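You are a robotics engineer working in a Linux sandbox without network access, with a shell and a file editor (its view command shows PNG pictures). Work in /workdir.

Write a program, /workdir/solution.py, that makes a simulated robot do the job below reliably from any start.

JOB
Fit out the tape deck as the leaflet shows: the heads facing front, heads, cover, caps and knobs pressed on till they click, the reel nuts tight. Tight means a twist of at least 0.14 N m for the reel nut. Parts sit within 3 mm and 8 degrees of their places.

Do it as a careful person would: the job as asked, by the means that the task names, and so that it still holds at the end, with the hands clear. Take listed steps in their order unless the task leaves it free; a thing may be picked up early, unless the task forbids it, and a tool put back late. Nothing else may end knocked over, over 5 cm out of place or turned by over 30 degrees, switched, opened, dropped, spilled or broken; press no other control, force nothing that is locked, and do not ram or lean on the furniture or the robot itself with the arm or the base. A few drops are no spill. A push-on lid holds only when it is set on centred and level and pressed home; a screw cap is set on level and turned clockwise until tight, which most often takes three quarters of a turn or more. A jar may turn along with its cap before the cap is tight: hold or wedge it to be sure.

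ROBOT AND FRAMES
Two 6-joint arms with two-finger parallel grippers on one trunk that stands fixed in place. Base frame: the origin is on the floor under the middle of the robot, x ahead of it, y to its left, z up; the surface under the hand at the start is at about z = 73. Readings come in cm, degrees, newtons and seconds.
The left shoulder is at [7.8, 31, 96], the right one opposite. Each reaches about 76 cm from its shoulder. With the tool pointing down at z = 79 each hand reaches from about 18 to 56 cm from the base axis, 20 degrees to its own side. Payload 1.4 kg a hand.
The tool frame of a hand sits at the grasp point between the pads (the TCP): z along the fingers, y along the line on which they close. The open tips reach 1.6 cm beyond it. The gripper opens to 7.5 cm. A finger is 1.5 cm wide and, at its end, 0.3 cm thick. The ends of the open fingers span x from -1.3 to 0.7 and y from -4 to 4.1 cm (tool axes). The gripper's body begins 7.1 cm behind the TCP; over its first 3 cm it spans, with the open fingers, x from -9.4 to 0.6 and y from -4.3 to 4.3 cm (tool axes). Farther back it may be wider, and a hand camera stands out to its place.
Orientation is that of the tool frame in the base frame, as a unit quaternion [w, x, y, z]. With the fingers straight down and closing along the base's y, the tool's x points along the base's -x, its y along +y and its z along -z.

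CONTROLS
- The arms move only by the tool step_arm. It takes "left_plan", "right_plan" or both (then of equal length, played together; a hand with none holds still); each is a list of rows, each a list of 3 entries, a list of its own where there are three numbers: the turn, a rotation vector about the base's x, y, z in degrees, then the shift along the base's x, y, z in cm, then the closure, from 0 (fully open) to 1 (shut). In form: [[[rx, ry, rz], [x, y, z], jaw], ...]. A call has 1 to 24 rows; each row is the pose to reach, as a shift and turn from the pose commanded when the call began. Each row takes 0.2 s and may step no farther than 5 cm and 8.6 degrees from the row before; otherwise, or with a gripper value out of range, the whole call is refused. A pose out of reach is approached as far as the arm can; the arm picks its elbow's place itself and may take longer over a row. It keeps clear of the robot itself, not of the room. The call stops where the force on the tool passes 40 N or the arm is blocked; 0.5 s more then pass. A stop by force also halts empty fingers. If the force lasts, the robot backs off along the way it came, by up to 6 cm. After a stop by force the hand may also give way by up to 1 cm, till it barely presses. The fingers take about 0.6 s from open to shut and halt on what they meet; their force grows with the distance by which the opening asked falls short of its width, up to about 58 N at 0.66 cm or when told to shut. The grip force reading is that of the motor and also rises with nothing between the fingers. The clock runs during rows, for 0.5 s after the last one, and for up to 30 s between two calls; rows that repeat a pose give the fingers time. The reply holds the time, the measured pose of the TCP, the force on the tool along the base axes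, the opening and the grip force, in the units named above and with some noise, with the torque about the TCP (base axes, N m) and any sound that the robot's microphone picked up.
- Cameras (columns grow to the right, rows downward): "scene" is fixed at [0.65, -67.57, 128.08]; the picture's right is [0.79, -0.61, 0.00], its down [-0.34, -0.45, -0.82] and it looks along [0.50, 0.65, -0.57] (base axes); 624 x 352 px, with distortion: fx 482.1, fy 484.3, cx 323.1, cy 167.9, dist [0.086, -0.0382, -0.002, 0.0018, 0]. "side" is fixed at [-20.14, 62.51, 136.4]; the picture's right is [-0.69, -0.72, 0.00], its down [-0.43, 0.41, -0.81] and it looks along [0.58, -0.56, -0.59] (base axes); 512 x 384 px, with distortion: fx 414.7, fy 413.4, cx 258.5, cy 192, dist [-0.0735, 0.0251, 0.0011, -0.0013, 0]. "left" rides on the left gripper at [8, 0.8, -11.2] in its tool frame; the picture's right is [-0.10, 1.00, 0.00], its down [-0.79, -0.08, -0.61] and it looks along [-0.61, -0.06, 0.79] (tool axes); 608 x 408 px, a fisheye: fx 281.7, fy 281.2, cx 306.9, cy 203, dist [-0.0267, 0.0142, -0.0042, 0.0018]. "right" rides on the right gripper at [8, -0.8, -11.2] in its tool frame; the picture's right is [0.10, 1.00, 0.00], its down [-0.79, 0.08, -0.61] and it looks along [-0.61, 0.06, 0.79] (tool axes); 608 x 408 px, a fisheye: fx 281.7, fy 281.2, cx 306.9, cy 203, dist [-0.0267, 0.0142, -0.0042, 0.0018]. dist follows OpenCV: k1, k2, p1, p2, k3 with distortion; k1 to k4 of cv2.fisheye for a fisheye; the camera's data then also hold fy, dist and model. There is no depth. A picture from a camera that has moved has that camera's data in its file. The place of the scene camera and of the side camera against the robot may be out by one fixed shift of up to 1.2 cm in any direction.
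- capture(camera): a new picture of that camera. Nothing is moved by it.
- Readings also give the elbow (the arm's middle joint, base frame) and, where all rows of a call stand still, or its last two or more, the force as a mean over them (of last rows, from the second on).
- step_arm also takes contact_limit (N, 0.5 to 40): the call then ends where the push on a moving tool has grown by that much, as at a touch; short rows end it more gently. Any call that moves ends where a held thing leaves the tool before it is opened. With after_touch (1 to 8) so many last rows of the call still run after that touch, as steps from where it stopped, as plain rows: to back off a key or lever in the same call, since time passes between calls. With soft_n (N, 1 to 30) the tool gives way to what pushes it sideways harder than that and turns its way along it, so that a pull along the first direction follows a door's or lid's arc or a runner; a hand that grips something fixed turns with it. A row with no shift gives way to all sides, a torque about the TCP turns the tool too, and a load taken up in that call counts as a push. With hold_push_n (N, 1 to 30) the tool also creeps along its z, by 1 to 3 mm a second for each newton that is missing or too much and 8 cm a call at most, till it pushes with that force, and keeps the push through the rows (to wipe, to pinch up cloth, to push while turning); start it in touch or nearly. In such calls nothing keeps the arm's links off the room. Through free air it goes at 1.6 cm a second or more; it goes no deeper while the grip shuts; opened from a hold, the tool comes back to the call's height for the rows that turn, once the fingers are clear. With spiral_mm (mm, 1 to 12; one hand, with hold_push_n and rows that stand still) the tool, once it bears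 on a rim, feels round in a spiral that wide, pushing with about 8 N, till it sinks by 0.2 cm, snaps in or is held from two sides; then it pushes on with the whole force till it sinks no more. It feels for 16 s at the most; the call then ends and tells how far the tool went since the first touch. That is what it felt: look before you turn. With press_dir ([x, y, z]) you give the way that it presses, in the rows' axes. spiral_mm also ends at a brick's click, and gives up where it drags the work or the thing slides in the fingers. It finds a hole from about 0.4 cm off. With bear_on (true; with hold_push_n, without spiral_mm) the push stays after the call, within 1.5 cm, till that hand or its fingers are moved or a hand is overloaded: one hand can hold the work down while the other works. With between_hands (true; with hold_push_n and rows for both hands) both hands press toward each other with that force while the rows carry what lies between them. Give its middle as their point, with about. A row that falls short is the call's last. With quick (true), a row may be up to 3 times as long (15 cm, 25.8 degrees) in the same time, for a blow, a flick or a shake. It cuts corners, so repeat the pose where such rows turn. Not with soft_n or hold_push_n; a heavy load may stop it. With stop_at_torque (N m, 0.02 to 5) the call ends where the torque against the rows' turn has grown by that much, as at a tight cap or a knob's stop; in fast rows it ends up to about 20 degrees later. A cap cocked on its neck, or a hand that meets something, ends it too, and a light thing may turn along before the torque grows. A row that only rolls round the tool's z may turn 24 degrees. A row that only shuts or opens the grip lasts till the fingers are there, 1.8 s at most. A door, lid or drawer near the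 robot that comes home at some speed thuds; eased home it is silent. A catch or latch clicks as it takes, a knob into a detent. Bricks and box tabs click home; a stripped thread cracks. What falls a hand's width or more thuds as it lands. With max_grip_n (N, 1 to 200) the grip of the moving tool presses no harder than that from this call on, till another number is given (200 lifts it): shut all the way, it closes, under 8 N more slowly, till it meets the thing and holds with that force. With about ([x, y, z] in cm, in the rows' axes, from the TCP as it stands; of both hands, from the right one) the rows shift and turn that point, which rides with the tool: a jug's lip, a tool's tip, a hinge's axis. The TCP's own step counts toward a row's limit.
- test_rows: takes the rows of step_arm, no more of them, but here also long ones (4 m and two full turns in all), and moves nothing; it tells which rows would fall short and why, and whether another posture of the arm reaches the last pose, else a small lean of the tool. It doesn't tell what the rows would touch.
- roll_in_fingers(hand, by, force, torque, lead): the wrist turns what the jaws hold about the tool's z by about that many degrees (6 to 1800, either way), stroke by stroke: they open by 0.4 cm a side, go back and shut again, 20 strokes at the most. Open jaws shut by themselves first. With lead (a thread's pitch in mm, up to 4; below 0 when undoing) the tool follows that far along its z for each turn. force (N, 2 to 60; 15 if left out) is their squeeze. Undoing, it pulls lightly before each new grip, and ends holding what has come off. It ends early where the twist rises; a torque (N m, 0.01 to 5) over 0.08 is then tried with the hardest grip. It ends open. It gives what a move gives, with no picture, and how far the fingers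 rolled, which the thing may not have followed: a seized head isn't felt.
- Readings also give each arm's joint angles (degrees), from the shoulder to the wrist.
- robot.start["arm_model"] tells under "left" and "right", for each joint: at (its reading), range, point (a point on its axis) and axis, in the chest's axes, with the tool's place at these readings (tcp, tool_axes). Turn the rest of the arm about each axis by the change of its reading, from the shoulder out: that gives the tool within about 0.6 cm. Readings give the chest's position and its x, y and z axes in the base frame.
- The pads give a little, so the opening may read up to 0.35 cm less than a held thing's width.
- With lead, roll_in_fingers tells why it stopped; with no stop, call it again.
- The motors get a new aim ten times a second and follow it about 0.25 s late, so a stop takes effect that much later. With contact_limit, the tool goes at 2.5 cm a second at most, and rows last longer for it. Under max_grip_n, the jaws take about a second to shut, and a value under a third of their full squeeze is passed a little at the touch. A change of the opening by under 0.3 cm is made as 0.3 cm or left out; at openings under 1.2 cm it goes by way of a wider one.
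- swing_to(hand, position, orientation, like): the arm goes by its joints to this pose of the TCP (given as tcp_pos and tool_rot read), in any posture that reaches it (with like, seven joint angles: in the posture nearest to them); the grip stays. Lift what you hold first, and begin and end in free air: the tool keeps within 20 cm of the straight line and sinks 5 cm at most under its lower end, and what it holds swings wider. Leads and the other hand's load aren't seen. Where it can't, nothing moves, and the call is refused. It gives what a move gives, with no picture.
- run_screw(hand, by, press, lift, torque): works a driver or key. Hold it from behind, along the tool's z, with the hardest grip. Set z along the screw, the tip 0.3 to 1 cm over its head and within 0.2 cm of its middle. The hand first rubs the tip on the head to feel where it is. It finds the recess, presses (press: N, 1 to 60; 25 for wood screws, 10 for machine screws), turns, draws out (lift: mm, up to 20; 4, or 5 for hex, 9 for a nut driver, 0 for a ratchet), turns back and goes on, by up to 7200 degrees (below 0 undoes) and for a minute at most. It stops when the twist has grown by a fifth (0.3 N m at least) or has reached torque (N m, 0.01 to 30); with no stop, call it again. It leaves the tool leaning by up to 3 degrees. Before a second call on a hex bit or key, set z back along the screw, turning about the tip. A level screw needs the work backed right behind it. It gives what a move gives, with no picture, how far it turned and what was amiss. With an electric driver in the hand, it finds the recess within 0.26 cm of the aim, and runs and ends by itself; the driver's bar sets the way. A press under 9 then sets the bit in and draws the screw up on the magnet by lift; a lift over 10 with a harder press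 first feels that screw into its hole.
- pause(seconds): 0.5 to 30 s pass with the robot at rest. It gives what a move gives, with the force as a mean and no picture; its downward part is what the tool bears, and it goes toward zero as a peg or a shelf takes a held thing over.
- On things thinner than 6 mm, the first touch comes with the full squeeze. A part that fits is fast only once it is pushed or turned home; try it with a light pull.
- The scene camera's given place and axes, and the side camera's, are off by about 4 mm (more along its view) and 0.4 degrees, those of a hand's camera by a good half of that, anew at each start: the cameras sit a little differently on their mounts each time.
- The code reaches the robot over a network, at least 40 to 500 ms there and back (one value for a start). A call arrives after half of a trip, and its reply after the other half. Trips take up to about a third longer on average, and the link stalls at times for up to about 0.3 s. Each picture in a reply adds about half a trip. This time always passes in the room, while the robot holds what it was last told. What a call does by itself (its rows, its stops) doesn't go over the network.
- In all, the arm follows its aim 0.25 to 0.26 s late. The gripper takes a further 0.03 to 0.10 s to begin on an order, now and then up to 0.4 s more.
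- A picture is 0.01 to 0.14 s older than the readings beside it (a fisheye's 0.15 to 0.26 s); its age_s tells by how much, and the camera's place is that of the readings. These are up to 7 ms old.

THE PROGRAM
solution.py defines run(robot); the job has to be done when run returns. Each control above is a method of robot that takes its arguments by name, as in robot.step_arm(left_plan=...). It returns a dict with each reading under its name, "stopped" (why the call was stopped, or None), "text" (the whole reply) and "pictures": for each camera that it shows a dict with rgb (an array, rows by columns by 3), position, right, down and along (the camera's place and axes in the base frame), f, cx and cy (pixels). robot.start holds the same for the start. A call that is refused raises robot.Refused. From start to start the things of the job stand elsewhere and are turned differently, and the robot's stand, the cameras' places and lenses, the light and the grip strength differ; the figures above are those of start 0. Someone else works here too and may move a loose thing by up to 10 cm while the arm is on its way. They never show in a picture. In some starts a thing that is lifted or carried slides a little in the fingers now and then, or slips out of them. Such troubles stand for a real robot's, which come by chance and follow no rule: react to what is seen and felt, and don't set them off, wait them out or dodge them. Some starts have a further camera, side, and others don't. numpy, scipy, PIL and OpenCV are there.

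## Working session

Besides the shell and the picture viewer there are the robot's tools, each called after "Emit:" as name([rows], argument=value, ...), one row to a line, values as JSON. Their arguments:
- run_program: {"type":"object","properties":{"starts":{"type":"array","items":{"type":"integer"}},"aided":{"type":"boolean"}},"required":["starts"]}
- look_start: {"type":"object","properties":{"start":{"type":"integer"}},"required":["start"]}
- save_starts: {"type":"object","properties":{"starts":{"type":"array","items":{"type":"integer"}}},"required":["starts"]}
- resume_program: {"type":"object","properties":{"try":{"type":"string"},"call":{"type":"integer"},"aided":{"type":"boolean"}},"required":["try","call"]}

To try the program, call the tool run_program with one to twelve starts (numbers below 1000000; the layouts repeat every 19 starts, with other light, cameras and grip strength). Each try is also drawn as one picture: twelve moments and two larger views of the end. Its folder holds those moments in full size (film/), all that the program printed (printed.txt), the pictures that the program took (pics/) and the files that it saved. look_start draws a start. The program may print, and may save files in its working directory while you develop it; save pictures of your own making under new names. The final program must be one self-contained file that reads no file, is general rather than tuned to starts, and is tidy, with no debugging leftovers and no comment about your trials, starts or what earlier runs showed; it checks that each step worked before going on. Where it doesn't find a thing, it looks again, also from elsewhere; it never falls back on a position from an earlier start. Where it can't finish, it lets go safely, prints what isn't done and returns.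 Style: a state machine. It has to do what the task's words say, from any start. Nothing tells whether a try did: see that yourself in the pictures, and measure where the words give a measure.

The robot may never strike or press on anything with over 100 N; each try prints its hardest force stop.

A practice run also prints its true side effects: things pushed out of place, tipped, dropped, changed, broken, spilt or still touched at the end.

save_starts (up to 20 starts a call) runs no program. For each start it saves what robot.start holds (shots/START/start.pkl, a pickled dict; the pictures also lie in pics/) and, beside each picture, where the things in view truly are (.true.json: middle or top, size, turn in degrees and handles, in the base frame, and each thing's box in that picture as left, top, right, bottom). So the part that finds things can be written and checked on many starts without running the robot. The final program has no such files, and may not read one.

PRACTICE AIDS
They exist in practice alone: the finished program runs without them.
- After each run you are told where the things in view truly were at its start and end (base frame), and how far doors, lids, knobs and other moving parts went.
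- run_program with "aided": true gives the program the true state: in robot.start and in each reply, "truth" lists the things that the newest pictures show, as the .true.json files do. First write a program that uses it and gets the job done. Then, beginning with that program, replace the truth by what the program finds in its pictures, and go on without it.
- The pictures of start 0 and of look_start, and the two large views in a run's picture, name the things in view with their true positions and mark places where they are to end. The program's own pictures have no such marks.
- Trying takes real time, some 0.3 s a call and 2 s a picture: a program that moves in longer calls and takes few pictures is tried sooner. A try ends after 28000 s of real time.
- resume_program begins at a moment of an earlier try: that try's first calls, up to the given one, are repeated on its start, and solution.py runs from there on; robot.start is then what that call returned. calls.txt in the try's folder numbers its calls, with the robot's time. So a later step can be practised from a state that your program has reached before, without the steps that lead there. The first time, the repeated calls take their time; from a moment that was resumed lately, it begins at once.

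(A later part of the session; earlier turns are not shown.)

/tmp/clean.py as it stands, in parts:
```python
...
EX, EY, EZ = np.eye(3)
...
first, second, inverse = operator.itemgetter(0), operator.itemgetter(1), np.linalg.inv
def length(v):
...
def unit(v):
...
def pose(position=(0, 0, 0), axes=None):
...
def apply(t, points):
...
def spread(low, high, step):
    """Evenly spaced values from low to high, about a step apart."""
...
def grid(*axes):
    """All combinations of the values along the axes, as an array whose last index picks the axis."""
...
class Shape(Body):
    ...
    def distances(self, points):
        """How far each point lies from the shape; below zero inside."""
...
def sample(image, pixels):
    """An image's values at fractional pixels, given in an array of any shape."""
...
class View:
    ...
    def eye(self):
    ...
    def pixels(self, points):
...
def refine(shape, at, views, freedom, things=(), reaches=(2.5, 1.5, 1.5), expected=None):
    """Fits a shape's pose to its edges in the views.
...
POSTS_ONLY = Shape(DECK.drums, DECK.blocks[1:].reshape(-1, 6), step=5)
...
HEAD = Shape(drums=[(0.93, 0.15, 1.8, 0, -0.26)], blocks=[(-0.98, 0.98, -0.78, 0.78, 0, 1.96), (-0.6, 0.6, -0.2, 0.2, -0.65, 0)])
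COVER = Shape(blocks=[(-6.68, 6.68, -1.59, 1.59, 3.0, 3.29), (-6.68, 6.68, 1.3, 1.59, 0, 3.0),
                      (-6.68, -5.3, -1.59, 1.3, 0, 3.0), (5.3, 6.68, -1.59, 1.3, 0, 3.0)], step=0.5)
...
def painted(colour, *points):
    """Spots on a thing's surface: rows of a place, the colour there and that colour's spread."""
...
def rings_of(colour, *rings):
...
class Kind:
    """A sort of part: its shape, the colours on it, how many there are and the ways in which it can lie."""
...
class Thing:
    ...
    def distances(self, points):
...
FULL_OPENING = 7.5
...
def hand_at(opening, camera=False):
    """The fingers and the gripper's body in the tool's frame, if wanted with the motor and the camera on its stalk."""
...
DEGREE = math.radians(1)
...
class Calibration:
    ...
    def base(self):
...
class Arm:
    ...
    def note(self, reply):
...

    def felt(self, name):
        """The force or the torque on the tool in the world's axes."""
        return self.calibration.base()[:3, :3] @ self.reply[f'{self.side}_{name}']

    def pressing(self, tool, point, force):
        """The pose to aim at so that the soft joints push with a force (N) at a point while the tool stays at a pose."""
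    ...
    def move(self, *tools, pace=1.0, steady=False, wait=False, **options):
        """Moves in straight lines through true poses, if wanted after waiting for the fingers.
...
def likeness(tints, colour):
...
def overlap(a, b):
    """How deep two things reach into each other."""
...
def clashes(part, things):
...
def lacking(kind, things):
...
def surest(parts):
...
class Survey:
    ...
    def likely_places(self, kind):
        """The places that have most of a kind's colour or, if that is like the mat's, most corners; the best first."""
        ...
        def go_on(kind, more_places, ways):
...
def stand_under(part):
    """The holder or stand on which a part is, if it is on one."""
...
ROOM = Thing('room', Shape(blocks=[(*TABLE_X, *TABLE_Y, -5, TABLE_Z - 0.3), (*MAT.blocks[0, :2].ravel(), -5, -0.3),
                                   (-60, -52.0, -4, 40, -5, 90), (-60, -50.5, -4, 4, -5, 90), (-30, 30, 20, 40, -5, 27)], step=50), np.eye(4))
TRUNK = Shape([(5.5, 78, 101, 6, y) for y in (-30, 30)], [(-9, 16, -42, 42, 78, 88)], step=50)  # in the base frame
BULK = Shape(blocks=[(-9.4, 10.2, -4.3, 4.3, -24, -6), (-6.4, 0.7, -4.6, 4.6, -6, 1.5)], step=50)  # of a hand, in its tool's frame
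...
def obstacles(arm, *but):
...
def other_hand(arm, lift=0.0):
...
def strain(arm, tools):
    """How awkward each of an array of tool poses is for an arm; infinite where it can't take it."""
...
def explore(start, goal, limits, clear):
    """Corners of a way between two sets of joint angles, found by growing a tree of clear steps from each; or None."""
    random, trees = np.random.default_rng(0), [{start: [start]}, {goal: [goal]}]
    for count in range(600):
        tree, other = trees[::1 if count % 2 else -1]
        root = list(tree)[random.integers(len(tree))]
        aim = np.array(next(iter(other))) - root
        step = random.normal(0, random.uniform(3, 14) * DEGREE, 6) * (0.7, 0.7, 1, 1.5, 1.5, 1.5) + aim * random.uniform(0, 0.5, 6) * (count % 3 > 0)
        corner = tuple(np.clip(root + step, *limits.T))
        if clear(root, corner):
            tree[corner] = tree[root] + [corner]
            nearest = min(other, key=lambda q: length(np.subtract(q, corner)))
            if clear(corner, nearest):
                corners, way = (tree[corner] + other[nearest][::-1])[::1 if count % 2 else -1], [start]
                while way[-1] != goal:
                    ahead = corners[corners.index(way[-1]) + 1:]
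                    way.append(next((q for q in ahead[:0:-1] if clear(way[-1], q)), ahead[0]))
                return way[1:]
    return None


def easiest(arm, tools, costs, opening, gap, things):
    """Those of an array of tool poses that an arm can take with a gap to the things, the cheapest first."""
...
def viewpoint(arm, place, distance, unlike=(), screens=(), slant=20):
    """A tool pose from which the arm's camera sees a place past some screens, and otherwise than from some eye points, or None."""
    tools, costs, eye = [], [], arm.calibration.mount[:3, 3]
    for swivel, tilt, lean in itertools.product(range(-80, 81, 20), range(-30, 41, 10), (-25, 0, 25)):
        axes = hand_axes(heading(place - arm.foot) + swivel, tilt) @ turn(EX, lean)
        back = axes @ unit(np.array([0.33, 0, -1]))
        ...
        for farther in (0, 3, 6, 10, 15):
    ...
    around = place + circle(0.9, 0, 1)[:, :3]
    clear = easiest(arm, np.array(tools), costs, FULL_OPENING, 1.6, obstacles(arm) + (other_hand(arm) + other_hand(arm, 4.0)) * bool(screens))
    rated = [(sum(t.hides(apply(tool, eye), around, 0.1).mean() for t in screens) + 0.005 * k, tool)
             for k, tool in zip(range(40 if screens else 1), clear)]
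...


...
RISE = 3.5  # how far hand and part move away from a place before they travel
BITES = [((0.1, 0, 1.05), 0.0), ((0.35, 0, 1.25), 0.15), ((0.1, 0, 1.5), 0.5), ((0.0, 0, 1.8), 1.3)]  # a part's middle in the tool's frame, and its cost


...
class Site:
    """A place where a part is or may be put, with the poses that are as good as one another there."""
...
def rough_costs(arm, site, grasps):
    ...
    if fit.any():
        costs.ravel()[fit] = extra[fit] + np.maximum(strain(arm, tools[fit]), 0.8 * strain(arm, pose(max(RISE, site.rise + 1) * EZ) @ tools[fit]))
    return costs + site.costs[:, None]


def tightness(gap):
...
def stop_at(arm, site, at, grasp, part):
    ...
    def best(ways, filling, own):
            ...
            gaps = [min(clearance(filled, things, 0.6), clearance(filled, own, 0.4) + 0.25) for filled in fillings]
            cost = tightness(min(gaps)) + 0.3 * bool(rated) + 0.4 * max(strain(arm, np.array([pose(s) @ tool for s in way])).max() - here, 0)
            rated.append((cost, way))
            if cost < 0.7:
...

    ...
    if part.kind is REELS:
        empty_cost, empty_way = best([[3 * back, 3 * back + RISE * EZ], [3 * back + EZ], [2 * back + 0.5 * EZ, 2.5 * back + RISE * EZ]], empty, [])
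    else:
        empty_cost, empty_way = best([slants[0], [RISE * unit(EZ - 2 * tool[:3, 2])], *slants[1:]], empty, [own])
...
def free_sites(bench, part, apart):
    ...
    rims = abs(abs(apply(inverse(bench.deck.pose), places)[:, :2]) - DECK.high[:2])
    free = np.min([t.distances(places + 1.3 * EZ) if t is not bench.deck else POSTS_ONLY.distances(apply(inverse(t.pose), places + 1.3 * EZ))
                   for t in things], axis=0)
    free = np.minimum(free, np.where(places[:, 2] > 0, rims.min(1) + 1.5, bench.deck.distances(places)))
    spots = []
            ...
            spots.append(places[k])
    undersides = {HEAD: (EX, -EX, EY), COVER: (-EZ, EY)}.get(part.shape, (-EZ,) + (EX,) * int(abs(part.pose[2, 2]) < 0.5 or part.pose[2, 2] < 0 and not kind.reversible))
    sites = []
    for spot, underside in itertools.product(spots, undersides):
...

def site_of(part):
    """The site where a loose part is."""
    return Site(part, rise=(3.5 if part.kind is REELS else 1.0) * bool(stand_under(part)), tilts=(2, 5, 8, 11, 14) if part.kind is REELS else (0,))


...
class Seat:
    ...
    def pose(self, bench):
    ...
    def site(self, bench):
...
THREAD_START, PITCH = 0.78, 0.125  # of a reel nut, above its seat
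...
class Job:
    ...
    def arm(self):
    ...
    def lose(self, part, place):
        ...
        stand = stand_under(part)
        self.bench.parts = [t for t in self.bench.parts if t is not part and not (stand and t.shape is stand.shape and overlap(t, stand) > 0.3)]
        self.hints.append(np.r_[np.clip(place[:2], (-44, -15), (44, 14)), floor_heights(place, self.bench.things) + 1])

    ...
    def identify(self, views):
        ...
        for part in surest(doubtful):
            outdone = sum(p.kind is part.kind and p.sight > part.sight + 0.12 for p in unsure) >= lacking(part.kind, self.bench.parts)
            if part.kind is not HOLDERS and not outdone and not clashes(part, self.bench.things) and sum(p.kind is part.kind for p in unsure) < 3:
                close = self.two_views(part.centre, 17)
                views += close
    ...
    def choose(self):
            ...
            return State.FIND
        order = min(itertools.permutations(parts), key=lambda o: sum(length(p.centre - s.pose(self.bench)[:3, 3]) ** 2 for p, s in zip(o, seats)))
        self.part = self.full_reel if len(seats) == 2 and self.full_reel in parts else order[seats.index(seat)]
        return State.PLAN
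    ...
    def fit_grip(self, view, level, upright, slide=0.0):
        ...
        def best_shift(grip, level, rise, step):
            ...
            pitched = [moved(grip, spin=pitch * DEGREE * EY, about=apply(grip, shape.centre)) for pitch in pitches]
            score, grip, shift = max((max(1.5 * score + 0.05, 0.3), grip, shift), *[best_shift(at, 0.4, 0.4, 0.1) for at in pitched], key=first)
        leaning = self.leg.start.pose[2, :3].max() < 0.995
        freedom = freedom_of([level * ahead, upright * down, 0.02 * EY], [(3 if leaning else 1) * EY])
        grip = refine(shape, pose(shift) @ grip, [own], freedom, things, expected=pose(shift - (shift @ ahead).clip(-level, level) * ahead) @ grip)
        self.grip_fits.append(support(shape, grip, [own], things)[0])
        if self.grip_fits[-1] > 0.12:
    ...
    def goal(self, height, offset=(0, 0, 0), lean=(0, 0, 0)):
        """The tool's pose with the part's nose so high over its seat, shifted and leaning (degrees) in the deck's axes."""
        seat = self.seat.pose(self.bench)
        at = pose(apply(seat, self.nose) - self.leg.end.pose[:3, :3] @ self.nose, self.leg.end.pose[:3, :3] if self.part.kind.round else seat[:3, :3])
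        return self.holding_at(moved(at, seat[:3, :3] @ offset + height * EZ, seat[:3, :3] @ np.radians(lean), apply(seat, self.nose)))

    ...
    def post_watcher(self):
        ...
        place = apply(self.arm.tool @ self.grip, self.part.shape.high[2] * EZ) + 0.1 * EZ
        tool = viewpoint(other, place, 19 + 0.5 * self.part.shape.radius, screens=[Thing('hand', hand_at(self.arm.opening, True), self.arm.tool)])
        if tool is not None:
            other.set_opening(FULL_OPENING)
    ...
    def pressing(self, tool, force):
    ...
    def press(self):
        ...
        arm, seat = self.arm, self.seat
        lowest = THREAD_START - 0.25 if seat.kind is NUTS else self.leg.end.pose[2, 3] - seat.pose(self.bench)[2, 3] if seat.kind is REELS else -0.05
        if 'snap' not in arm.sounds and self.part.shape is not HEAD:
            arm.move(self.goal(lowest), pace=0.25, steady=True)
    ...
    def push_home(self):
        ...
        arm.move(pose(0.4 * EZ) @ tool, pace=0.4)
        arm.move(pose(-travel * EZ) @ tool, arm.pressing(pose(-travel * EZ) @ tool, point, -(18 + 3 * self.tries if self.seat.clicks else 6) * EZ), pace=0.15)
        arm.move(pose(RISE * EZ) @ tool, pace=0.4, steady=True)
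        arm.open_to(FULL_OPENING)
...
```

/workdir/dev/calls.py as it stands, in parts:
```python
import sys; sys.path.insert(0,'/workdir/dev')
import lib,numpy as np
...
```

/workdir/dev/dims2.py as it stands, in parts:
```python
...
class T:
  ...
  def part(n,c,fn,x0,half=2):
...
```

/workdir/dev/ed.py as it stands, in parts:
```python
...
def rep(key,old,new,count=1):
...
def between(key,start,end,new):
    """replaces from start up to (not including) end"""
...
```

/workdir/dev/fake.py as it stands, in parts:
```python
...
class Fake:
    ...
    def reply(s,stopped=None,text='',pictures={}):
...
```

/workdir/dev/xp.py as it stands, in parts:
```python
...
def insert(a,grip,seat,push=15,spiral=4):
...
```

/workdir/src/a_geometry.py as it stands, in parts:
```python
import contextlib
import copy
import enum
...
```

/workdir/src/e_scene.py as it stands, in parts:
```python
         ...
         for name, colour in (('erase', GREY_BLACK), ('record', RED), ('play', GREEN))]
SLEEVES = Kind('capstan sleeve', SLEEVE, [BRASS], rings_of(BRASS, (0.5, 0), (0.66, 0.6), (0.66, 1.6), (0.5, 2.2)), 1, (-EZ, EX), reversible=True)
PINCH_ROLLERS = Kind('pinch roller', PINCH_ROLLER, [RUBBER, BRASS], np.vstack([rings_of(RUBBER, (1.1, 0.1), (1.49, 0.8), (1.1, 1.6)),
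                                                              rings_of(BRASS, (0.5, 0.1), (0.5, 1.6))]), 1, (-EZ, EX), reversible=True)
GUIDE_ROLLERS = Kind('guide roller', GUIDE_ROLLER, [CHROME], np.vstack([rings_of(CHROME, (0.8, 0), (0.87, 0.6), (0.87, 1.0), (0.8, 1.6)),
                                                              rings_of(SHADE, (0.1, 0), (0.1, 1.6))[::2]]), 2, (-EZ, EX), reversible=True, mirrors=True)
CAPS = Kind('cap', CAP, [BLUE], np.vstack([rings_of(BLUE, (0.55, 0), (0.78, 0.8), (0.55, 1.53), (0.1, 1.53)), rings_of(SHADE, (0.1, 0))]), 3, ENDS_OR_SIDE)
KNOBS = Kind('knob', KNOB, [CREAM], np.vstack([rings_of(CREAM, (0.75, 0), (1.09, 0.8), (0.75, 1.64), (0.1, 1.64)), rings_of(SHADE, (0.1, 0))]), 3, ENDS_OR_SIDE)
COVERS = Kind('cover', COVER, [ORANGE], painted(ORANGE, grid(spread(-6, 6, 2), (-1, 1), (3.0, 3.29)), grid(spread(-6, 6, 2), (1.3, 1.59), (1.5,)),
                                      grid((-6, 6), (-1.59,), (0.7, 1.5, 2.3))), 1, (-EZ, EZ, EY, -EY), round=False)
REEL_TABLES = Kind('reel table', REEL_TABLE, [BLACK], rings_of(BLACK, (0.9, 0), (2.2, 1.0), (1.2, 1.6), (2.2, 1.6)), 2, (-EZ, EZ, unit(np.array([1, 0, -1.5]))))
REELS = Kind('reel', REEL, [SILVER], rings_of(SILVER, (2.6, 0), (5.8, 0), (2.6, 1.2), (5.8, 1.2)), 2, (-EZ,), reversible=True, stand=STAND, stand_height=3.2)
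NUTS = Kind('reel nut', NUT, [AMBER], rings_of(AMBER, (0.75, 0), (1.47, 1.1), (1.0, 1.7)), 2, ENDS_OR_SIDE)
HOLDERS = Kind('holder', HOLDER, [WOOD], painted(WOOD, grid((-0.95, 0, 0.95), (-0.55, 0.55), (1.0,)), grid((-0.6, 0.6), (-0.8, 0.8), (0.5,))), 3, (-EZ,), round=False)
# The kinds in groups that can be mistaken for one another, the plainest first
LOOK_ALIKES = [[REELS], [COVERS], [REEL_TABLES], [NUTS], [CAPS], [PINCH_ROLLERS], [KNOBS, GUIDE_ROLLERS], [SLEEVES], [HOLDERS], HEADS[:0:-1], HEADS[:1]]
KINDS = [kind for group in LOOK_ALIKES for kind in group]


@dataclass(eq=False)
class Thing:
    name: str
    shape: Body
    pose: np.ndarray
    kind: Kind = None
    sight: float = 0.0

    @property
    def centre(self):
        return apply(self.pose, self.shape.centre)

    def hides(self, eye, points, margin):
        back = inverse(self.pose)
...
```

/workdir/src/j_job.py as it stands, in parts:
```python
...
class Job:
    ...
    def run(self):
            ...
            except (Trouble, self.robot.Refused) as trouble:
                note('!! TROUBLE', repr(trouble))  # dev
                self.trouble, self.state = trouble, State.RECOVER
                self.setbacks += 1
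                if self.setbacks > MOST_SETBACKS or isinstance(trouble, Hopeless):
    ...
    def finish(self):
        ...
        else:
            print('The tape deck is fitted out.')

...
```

```bash
cd /workdir && cat > /tmp/e1.py <<'E'
import sys; sys.path.insert(0,'/workdir/dev')
from ed import *
rep('a',"import contextlib\n",'''"""Fits out a tape deck with a two-armed robot.

The hands' cameras find the deck and the loose parts by fitting their shapes to the pictures. The marks on mat and
deck tell each camera where it truly is, which corrects the readings of the soft arms. A state machine (Job) then
takes the parts to their seats in the leaflet's order, and checks each of them before it goes on.
"""
import contextlib
''')
between('e',"SLEEVES = Kind(","KINDS = [kind",'''SLEEVES = Kind('capstan sleeve', SLEEVE, [BRASS], rings_of(BRASS, (0.5, 0), (0.66, 0.6), (0.66, 1.6), (0.5, 2.2)),
               1, (-EZ, EX), reversible=True)
PINCH_ROLLERS = Kind('pinch roller', PINCH_ROLLER, [RUBBER, BRASS],
                     np.vstack([rings_of(RUBBER, (1.1, 0.1), (1.49, 0.8), (1.1, 1.6)), rings_of(BRASS, (0.5, 0.1), (0.5, 1.6))]),
                     1, (-EZ, EX), reversible=True)
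GUIDE_ROLLERS = Kind('guide roller', GUIDE_ROLLER, [CHROME],
                     np.vstack([rings_of(CHROME, (0.8, 0), (0.87, 0.6), (0.87, 1.0), (0.8, 1.6)),
                                rings_of(SHADE, (0.1, 0), (0.1, 1.6))[::2]]),
                     2, (-EZ, EX), reversible=True, mirrors=True)
CAPS = Kind('cap', CAP, [BLUE],
            np.vstack([rings_of(BLUE, (0.55, 0), (0.78, 0.8), (0.55, 1.53), (0.1, 1.53)), rings_of(SHADE, (0.1, 0))]),
            3, ENDS_OR_SIDE)
KNOBS = Kind('knob', KNOB, [CREAM],
             np.vstack([rings_of(CREAM, (0.75, 0), (1.09, 0.8), (0.75, 1.64), (0.1, 1.64)), rings_of(SHADE, (0.1, 0))]),
             3, ENDS_OR_SIDE)
COVERS = Kind('cover', COVER, [ORANGE],
              painted(ORANGE, grid(spread(-6, 6, 2), (-1, 1), (3.0, 3.29)), grid(spread(-6, 6, 2), (1.3, 1.59), (1.5,)),
                      grid((-6, 6), (-1.59,), (0.7, 1.5, 2.3))),
              1, (-EZ, EZ, EY, -EY), round=False)
REEL_TABLES = Kind('reel table', REEL_TABLE, [BLACK], rings_of(BLACK, (0.9, 0), (2.2, 1.0), (1.2, 1.6), (2.2, 1.6)),
                   2, (-EZ, EZ, unit(np.array([1, 0, -1.5]))))
REELS = Kind('reel', REEL, [SILVER], rings_of(SILVER, (2.6, 0), (5.8, 0), (2.6, 1.2), (5.8, 1.2)),
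             2, (-EZ,), reversible=True, stand=STAND, stand_height=3.2)
NUTS = Kind('reel nut', NUT, [AMBER], rings_of(AMBER, (0.75, 0), (1.47, 1.1), (1.0, 1.7)), 2, ENDS_OR_SIDE)
HOLDERS = Kind('holder', HOLDER, [WOOD],
               painted(WOOD, grid((-0.95, 0, 0.95), (-0.55, 0.55), (1.0,)), grid((-0.6, 0.6), (-0.8, 0.8), (0.5,))),
               3, (-EZ,), round=False)
# The kinds in groups that can be mistaken for one another, the plainest first
LOOK_ALIKES = [[REELS], [COVERS], [REEL_TABLES], [NUTS], [CAPS], [PINCH_ROLLERS], [KNOBS, GUIDE_ROLLERS], [SLEEVES],
               [HOLDERS], HEADS[:0:-1], HEADS[:1]]
''')
E
cat dev/ed.py; sed -n '/^class Survey/,$p' src/h_finding.py | sed -n 1,62p
```

```text
import glob
def rep(key,old,new,count=1):
    p=glob.glob(f'/workdir/src/{key}_*.py')[0]; s=open(p).read()
    assert s.count(old)>=1,('NOT FOUND',old[:80]); assert count!=1 or s.count(old)==1,('AMBIGUOUS',old[:80])
    open(p,'w').write(s.replace(old,new))
def between(key,start,end,new):
    """replaces from start up to (not including) end"""
    p=glob.glob(f'/workdir/src/{key}_*.py')[0]; s=open(p).read(); assert s.count(start)==1,('START',s.count(start),start); a=s.index(start); b=s.index(end,a+1) if end else len(s)
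    open(p,'w').write(s[:a]+new+s[b:])
class Survey:
    """Views of the table, laid onto level grids at the heights where parts show their colours."""

    STEP, HEIGHTS = 0.3, (1.2, 2.4, 4.2)

    def __init__(self, views, things):
        self.views, self.things, self.layers = views, [], []
        places = grid(*[np.arange(*ends, self.STEP) for ends in WORK_AREA], (0,))[:, :, 0]
        self.size, places = places.shape[:2], places.reshape(-1, 3)
        for height in self.HEIGHTS:
            points = places + np.outer(floor_heights(places, things) + height, EZ)
            for view in views:
                cells = np.nonzero(length(points - view.eye) < 42)[0]
                cells = cells[view.shows(points[cells], margin=0.3)]
                self.layers.append((height, view, cells, points[cells], view.tints(points[cells]), length(points[cells] - view.eye) ** -2))
        self.places, self.floors = places, floor_heights(places, things)
        for thing in things:
            self.add(thing)

    def add(self, thing):
        """Takes a thing as known: what it covers in the views tells nothing about others."""
        self.things.append(thing)
        depth = 1.0 if thing.shape is DECK or is_mounted_reel(thing) else 1.1  # parts may lie on these
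        for _, view, _, points, _, weights in self.layers:
            near = length(points - thing.centre) < thing.shape.radius + 6
            weights[near] *= ~thing.hides(view.eye, view.eye + (points[near] - view.eye) * depth, 0.05)

    def likely_places(self, kind):
        """The places that have most of a kind's colour or, if that is like the mat's, most corners; the best first."""
        size, peaks, places = kind.shape.high[:2].mean() / self.STEP, [], []
        for level in {min(self.HEIGHTS, key=lambda h: abs(z + 0.75 * kind.shape.high[2] - h)) for z in (0, kind.stand_height)}:
            feature, total = np.zeros(len(self.places)), np.full(len(self.places), 2e-4)
            for height, view, cells, points, tints, weights in self.layers:
                if height == level:
                    matches = [likeness(tints, np.ravel(colour)) for colour in kind.colours] or [3 * sample(view.corners, view.pixels(points))]
                    feature[cells] += weights * np.max(matches, axis=0)
                    total[cells] += weights
            inner, outer = (cv2.GaussianBlur((feature / total).reshape(self.size), (0, 0), f * size) for f in (0.6, 1.6))
            blobs = inner - outer
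            tops = ((blobs == cv2.dilate(blobs, np.ones((9, 9)))) & (blobs > 0.03)).ravel()
            peaks += zip(blobs.ravel()[tops] / np.where(self.floors[tops] > 0, 2.5, 1), self.places[tops] + np.outer(self.floors[tops] + level, EZ))
        for _, place in sorted(peaks, key=first, reverse=True):
            taken = any(t.distances(place[None])[0] < 0 or shades(t, place) for t in self.things)
            places += [] if taken or any(length((place - other)[:2]) < 0.7 for other in places) else [place]
        return places

    def find(self, kinds):
        """Looks for parts of kinds that are alike. Those that show plainly are known from now on; it returns the doubtful ones."""
        places = {kind: self.likely_places(kind)[:45 if kind.round or not kind.colours else 10] for kind in kinds if lacking(kind, self.things)}
        fits = [fit_at(kind, place, self.views, self.things, 1) for kind in places for place in places[kind][:kind.count + 5]]

        def go_on(kind, more_places, ways):
            for place in more_places:
                plain = self.plain(fits)
                if lacking(kind, self.things + plain) and all(p.distances(place[None])[0] > 1 for p in plain if p.kind is kind):
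                    fits.append(fit_at(kind, place, self.views, self.things, ways))

        for kind, likely in places.items():
            go_on(kind, likely[kind.count + 5:], 1)
            best = [p.centre for p in surest(fits) if p.kind is kind and all(length((p.centre - q)[:2]) > 1 for q in likely[:kind.count + 3])]
            go_on(kind, likely[:kind.count + 3] + best[:kind.count + 1] + likely[kind.count + 3:16] * (not kind.colours), 9)
        for part in self.plain(fits):
```

```bash
cd /workdir && cp -r src /tmp/src_before_tidy && cat >> /tmp/e1.py <<'E'
rep('h',"""                    matches = [likeness(tints, np.ravel(colour)) for colour in kind.colours] or [3 * sample(view.corners, view.pixels(points))]
                    feature[cells] += weights * np.max(matches, axis=0)
""","""                    matches = [likeness(tints, np.ravel(colour)) for colour in kind.colours]
                    feature[cells] += weights * np.max(matches or [3 * sample(view.corners, view.pixels(points))], axis=0)
""")
rep('h',"""            peaks += zip(blobs.ravel()[tops] / np.where(self.floors[tops] > 0, 2.5, 1), self.places[tops] + np.outer(self.floors[tops] + level, EZ))
""","""            floors = self.floors[tops]
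            peaks += zip(blobs.ravel()[tops] / np.where(floors > 0, 2.5, 1), self.places[tops] + np.outer(floors + level, EZ))
""")
rep('h',"""        places = {kind: self.likely_places(kind)[:45 if kind.round or not kind.colours else 10] for kind in kinds if lacking(kind, self.things)}
""","""        places = {kind: self.likely_places(kind)[:45 if kind.round or not kind.colours else 10]
                  for kind in kinds if lacking(kind, self.things)}
""")
rep('h',"""            best = [p.centre for p in surest(fits) if p.kind is kind and all(length((p.centre - q)[:2]) > 1 for q in likely[:kind.count + 3])]
            go_on(kind, likely[:kind.count + 3] + best[:kind.count + 1] + likely[kind.count + 3:16] * (not kind.colours), 9)
""","""            likeliest = likely[:kind.count + 3]
            best = [p.centre for p in surest(fits) if p.kind is kind and all(length((p.centre - q)[:2]) > 1 for q in likeliest)]
            go_on(kind, likeliest + best[:kind.count + 1] + likely[kind.count + 3:16] * (not kind.colours), 9)
""")
rep('i',"""(-60, -50.5, -4, 4, -5, 90), (-30, 30, 20, 40, -5, 27)], step=50), np.eye(4))""","""(-60, -50.5, -4, 4, -5, 90), (-30, 30, 20, 40, -5, 27)],
                           step=50), np.eye(4))""")
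rep('i',"""        step = random.normal(0, random.uniform(3, 14) * DEGREE, 6) * (0.7, 0.7, 1, 1.5, 1.5, 1.5) + aim * random.uniform(0, 0.5, 6) * (count % 3 > 0)
""","""        step = random.normal(0, random.uniform(3, 14) * DEGREE, 6) * (0.7, 0.7, 1, 1.5, 1.5, 1.5)
        step += aim * random.uniform(0, 0.5, 6) * (count % 3 > 0)
""")
rep('i',"""    clear = easiest(arm, np.array(tools), costs, FULL_OPENING, 1.6, obstacles(arm) + (other_hand(arm) + other_hand(arm, 4.0)) * bool(screens))
""","""    things = obstacles(arm) + (other_hand(arm) + other_hand(arm, 4.0)) * bool(screens)
    clear = easiest(arm, np.array(tools), costs, FULL_OPENING, 1.6, things)
""")
rep('i',"""BITES = [((0.1, 0, 1.05), 0.0), ((0.35, 0, 1.25), 0.15), ((0.1, 0, 1.5), 0.5), ((0.0, 0, 1.8), 1.3)]  # a part's middle in the tool's frame, and its cost
""","""# Where a held part's middle may be in the tool's frame, and what that costs
BITES = [((0.1, 0, 1.05), 0.0), ((0.35, 0, 1.25), 0.15), ((0.1, 0, 1.5), 0.5), ((0.0, 0, 1.8), 1.3)]
""")
rep('i',"""        costs.ravel()[fit] = extra[fit] + np.maximum(strain(arm, tools[fit]), 0.8 * strain(arm, pose(max(RISE, site.rise + 1) * EZ) @ tools[fit]))
""","""        lifted = pose(max(RISE, site.rise + 1) * EZ) @ tools[fit]
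        costs.ravel()[fit] = extra[fit] + np.maximum(strain(arm, tools[fit]), 0.8 * strain(arm, lifted))
""")
rep('i',"""            cost = tightness(min(gaps)) + 0.3 * bool(rated) + 0.4 * max(strain(arm, np.array([pose(s) @ tool for s in way])).max() - here, 0)
""","""            worst = strain(arm, np.array([pose(s) @ tool for s in way])).max()
            cost = tightness(min(gaps)) + 0.3 * bool(rated) + 0.4 * max(worst - here, 0)
""")
rep('i',"""        empty_cost, empty_way = best([[3 * back, 3 * back + RISE * EZ], [3 * back + EZ], [2 * back + 0.5 * EZ, 2.5 * back + RISE * EZ]], empty, [])
""","""        sideways = [[3 * back, 3 * back + RISE * EZ], [3 * back + EZ], [2 * back + 0.5 * EZ, 2.5 * back + RISE * EZ]]
        empty_cost, empty_way = best(sideways, empty, [])
""")
rep('i',"""    free = np.min([t.distances(places + 1.3 * EZ) if t is not bench.deck else POSTS_ONLY.distances(apply(inverse(t.pose), places + 1.3 * EZ))
                   for t in things], axis=0)
""","""    standing = [Thing('posts', POSTS_ONLY, t.pose) if t is bench.deck else t for t in things]
    free = np.min([t.distances(places + 1.3 * EZ) for t in standing], axis=0)
""")
rep('i',"""    undersides = {HEAD: (EX, -EX, EY), COVER: (-EZ, EY)}.get(part.shape, (-EZ,) + (EX,) * int(abs(part.pose[2, 2]) < 0.5 or part.pose[2, 2] < 0 and not kind.reversible))
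""","""    upset = abs(part.pose[2, 2]) < 0.5 or part.pose[2, 2] < 0 and not kind.reversible
    undersides = {HEAD: (EX, -EX, EY), COVER: (-EZ, EY)}.get(part.shape, (-EZ, EX) if upset else (-EZ,))
""")
rep('i',"""    return Site(part, rise=(3.5 if part.kind is REELS else 1.0) * bool(stand_under(part)), tilts=(2, 5, 8, 11, 14) if part.kind is REELS else (0,))
""","""    rise, tilts = (3.5, (2, 5, 8, 11, 14)) if part.kind is REELS else (1.0, (0,))
    return Site(part, rise=rise * bool(stand_under(part)), tilts=tilts)
""")
rep('j',"""        self.bench.parts = [t for t in self.bench.parts if t is not part and not (stand and t.shape is stand.shape and overlap(t, stand) > 0.3)]
""","""        stands = [t for t in self.bench.parts if stand and t.shape is stand.shape and overlap(t, stand) > 0.3]
        self.bench.parts = [t for t in self.bench.parts if t is not part and t not in stands]
""")
rep('j',"""            outdone = sum(p.kind is part.kind and p.sight > part.sight + 0.12 for p in unsure) >= lacking(part.kind, self.bench.parts)
            if part.kind is not HOLDERS and not outdone and not clashes(part, self.bench.things) and sum(p.kind is part.kind for p in unsure) < 3:
""","""            rivals = [p for p in unsure if p.kind is part.kind]
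            outdone = sum(p.sight > part.sight + 0.12 for p in rivals) >= lacking(part.kind, self.bench.parts)
            if part.kind is not HOLDERS and not outdone and not clashes(part, self.bench.things) and len(rivals) < 3:
""")
rep('j',"""        order = min(itertools.permutations(parts), key=lambda o: sum(length(p.centre - s.pose(self.bench)[:3, 3]) ** 2 for p, s in zip(o, seats)))
""","""        places = [s.pose(self.bench)[:3, 3] for s in seats]
        order = min(itertools.permutations(parts), key=lambda o: sum(length(p.centre - place) ** 2 for p, place in zip(o, places)))
""")
rep('j',"""            score, grip, shift = max((max(1.5 * score + 0.05, 0.3), grip, shift), *[best_shift(at, 0.4, 0.4, 0.1) for at in pitched], key=first)
""","""            unpitched = max(1.5 * score + 0.05, 0.3), grip, shift
            score, grip, shift = max(unpitched, *[best_shift(at, 0.4, 0.4, 0.1) for at in pitched], key=first)
""")
rep('j',"""        grip = refine(shape, pose(shift) @ grip, [own], freedom, things, expected=pose(shift - (shift @ ahead).clip(-level, level) * ahead) @ grip)
""","""        expected = pose(shift - (shift @ ahead).clip(-level, level) * ahead) @ grip
        grip = refine(shape, pose(shift) @ grip, [own], freedom, things, expected=expected)
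""")
rep('j',"""        seat = self.seat.pose(self.bench)
        at = pose(apply(seat, self.nose) - self.leg.end.pose[:3, :3] @ self.nose, self.leg.end.pose[:3, :3] if self.part.kind.round else seat[:3, :3])
""","""        seat, planned = self.seat.pose(self.bench), self.leg.end.pose[:3, :3]
        at = pose(apply(seat, self.nose) - planned @ self.nose, planned if self.part.kind.round else seat[:3, :3])
""")
rep('j',"""        tool = viewpoint(other, place, 19 + 0.5 * self.part.shape.radius, screens=[Thing('hand', hand_at(self.arm.opening, True), self.arm.tool)])
""","""        hand = Thing('hand', hand_at(self.arm.opening, True), self.arm.tool)
        tool = viewpoint(other, place, 19 + 0.5 * self.part.shape.radius, screens=[hand])
""")
rep('j',"""        lowest = THREAD_START - 0.25 if seat.kind is NUTS else self.leg.end.pose[2, 3] - seat.pose(self.bench)[2, 3] if seat.kind is REELS else -0.05
""","""        lowest = {NUTS: THREAD_START - 0.25, REELS: self.leg.end.pose[2, 3] - seat.pose(self.bench)[2, 3]}.get(seat.kind, -0.05)
""")
rep('j',"""        arm.move(pose(-travel * EZ) @ tool, arm.pressing(pose(-travel * EZ) @ tool, point, -(18 + 3 * self.tries if self.seat.clicks else 6) * EZ), pace=0.15)
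""","""        home, force = pose(-travel * EZ) @ tool, 18 + 3 * self.tries if self.seat.clicks else 6
        arm.move(home, arm.pressing(home, point, -force * EZ), pace=0.15)
""")
rep('g','''    def felt(self, name):
        """The force or the torque on the tool in the world's axes."""
        return self.calibration.base()[:3, :3] @ self.reply[f'{self.side}_{name}']

''','''    def felt(self, name):  # dev
        return self.calibration.base()[:3, :3] @ self.reply[f'{self.side}_{name}']  # dev
  # dev
''')
rep('j',"""                note('!! TROUBLE', repr(trouble))  # dev
""","""                note('!! TROUBLE', repr(trouble))  # dev
                print(f'Setback: {trouble}.')
""")
E
python /tmp/e1.py && python dev/lint.py | cut -c1-200; python dev/build.py /tmp/clean.py; grep -n "note(\|describe" /tmp/clean.py; grep -n "stand_under" -A8 src/h_finding.py src/e_scene.py | grep -A8 "def stand_under"
```

```text
/tmp/built.py 2643 lines; longest 140
unused globals []
unused attrs ['drag', 'check', 'pick', 'enter', 'push_home', 'plan', 'tighten', 'recover', 'release', 'choose', 'orient', 'press']
unknown self attrs {'HEIGHTS', 'USUAL', 'DOUBT', 'SCATTER', 'STEP'}
/tmp/clean.py 2643 lines; longest 140
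1000:        self.note(start)
1005:    def note(self, reply):
1034:        self.note(self.robot.step_arm(**{f'{self.side}_plan': plan}, **options))
src/h_finding.py:243:def stand_under(part):
src/h_finding.py-244-    """The holder or stand on which a part is, if it is on one."""
src/h_finding.py-245-    kind = part.kind
src/h_finding.py-246-    if kind.stand and part.pose[2, 2] > 0.95 and abs(part.pose[2, 3] - kind.stand_height) < 0.35:
src/h_finding.py-247-        at = pose((*part.pose[:2, 3], 0), turn(EZ, heading(part.pose[:3, 0])))
src/h_finding.py-248-        return Thing('stand', kind.stand, at, HOLDERS if kind.stand is HOLDER else None)
src/h_finding.py-249-    return None
src/h_finding.py-250-
src/h_finding.py-251-
```

```bash
cd /workdir/dev && (python blind.py "s[7:8]" 1 0 1 2 3 4 5 6 7 8 9 > /tmp/b1.txt 2>&1 & python blind.py "s[7:8]" 1 10 11 13 14 15 16 17 18 > /tmp/b2.txt 2>&1; wait); cat /tmp/b1.txt /tmp/b2.txt | grep -v "plan reel" | paste -sd' ' | sed 's/The tape deck is fitted out./ok/g; s/  */ /g' | cut -c1-1500; grep -h "clearing ((" ../runs/blind*/log.txt; python blind.py "s[1:7]" 1 3 | cut -c1-200
```

```text
0 ok robot 77 real 9 1 ok robot 82 real 9 2 ok robot 76 real 10 3 ok robot 86 real 12 4 ok robot 86 real 12 5 ok robot 85 real 13 6 ok robot 77 real 12 7 ok robot 83 real 13 8 ok robot 94 real 19 FAKE TOUCH left reel -0.15 9 ok robot 84 real 21 10 ok robot 82 real 8 11 ok robot 81 real 9 13 ok robot 77 real 9 14 ok robot 81 real 8 15 ok robot 87 real 12 16 ok robot 86 real 13 17 ok robot 86 real 20 18 ok robot 84 real 11
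   clearing ((left h90 t-0 c0.0 [-23.   3.] h120 t-0 c0.0 [-40.  -5.]))
3 The tape deck is fitted out.
   robot 256 real 15
```

```bash
cd /workdir && cat solution.py
```

```text
import sys
sys.path.insert(0, '/workdir/dev')
import runner


def run(robot):
    runner.main(robot, None, 4300)
```

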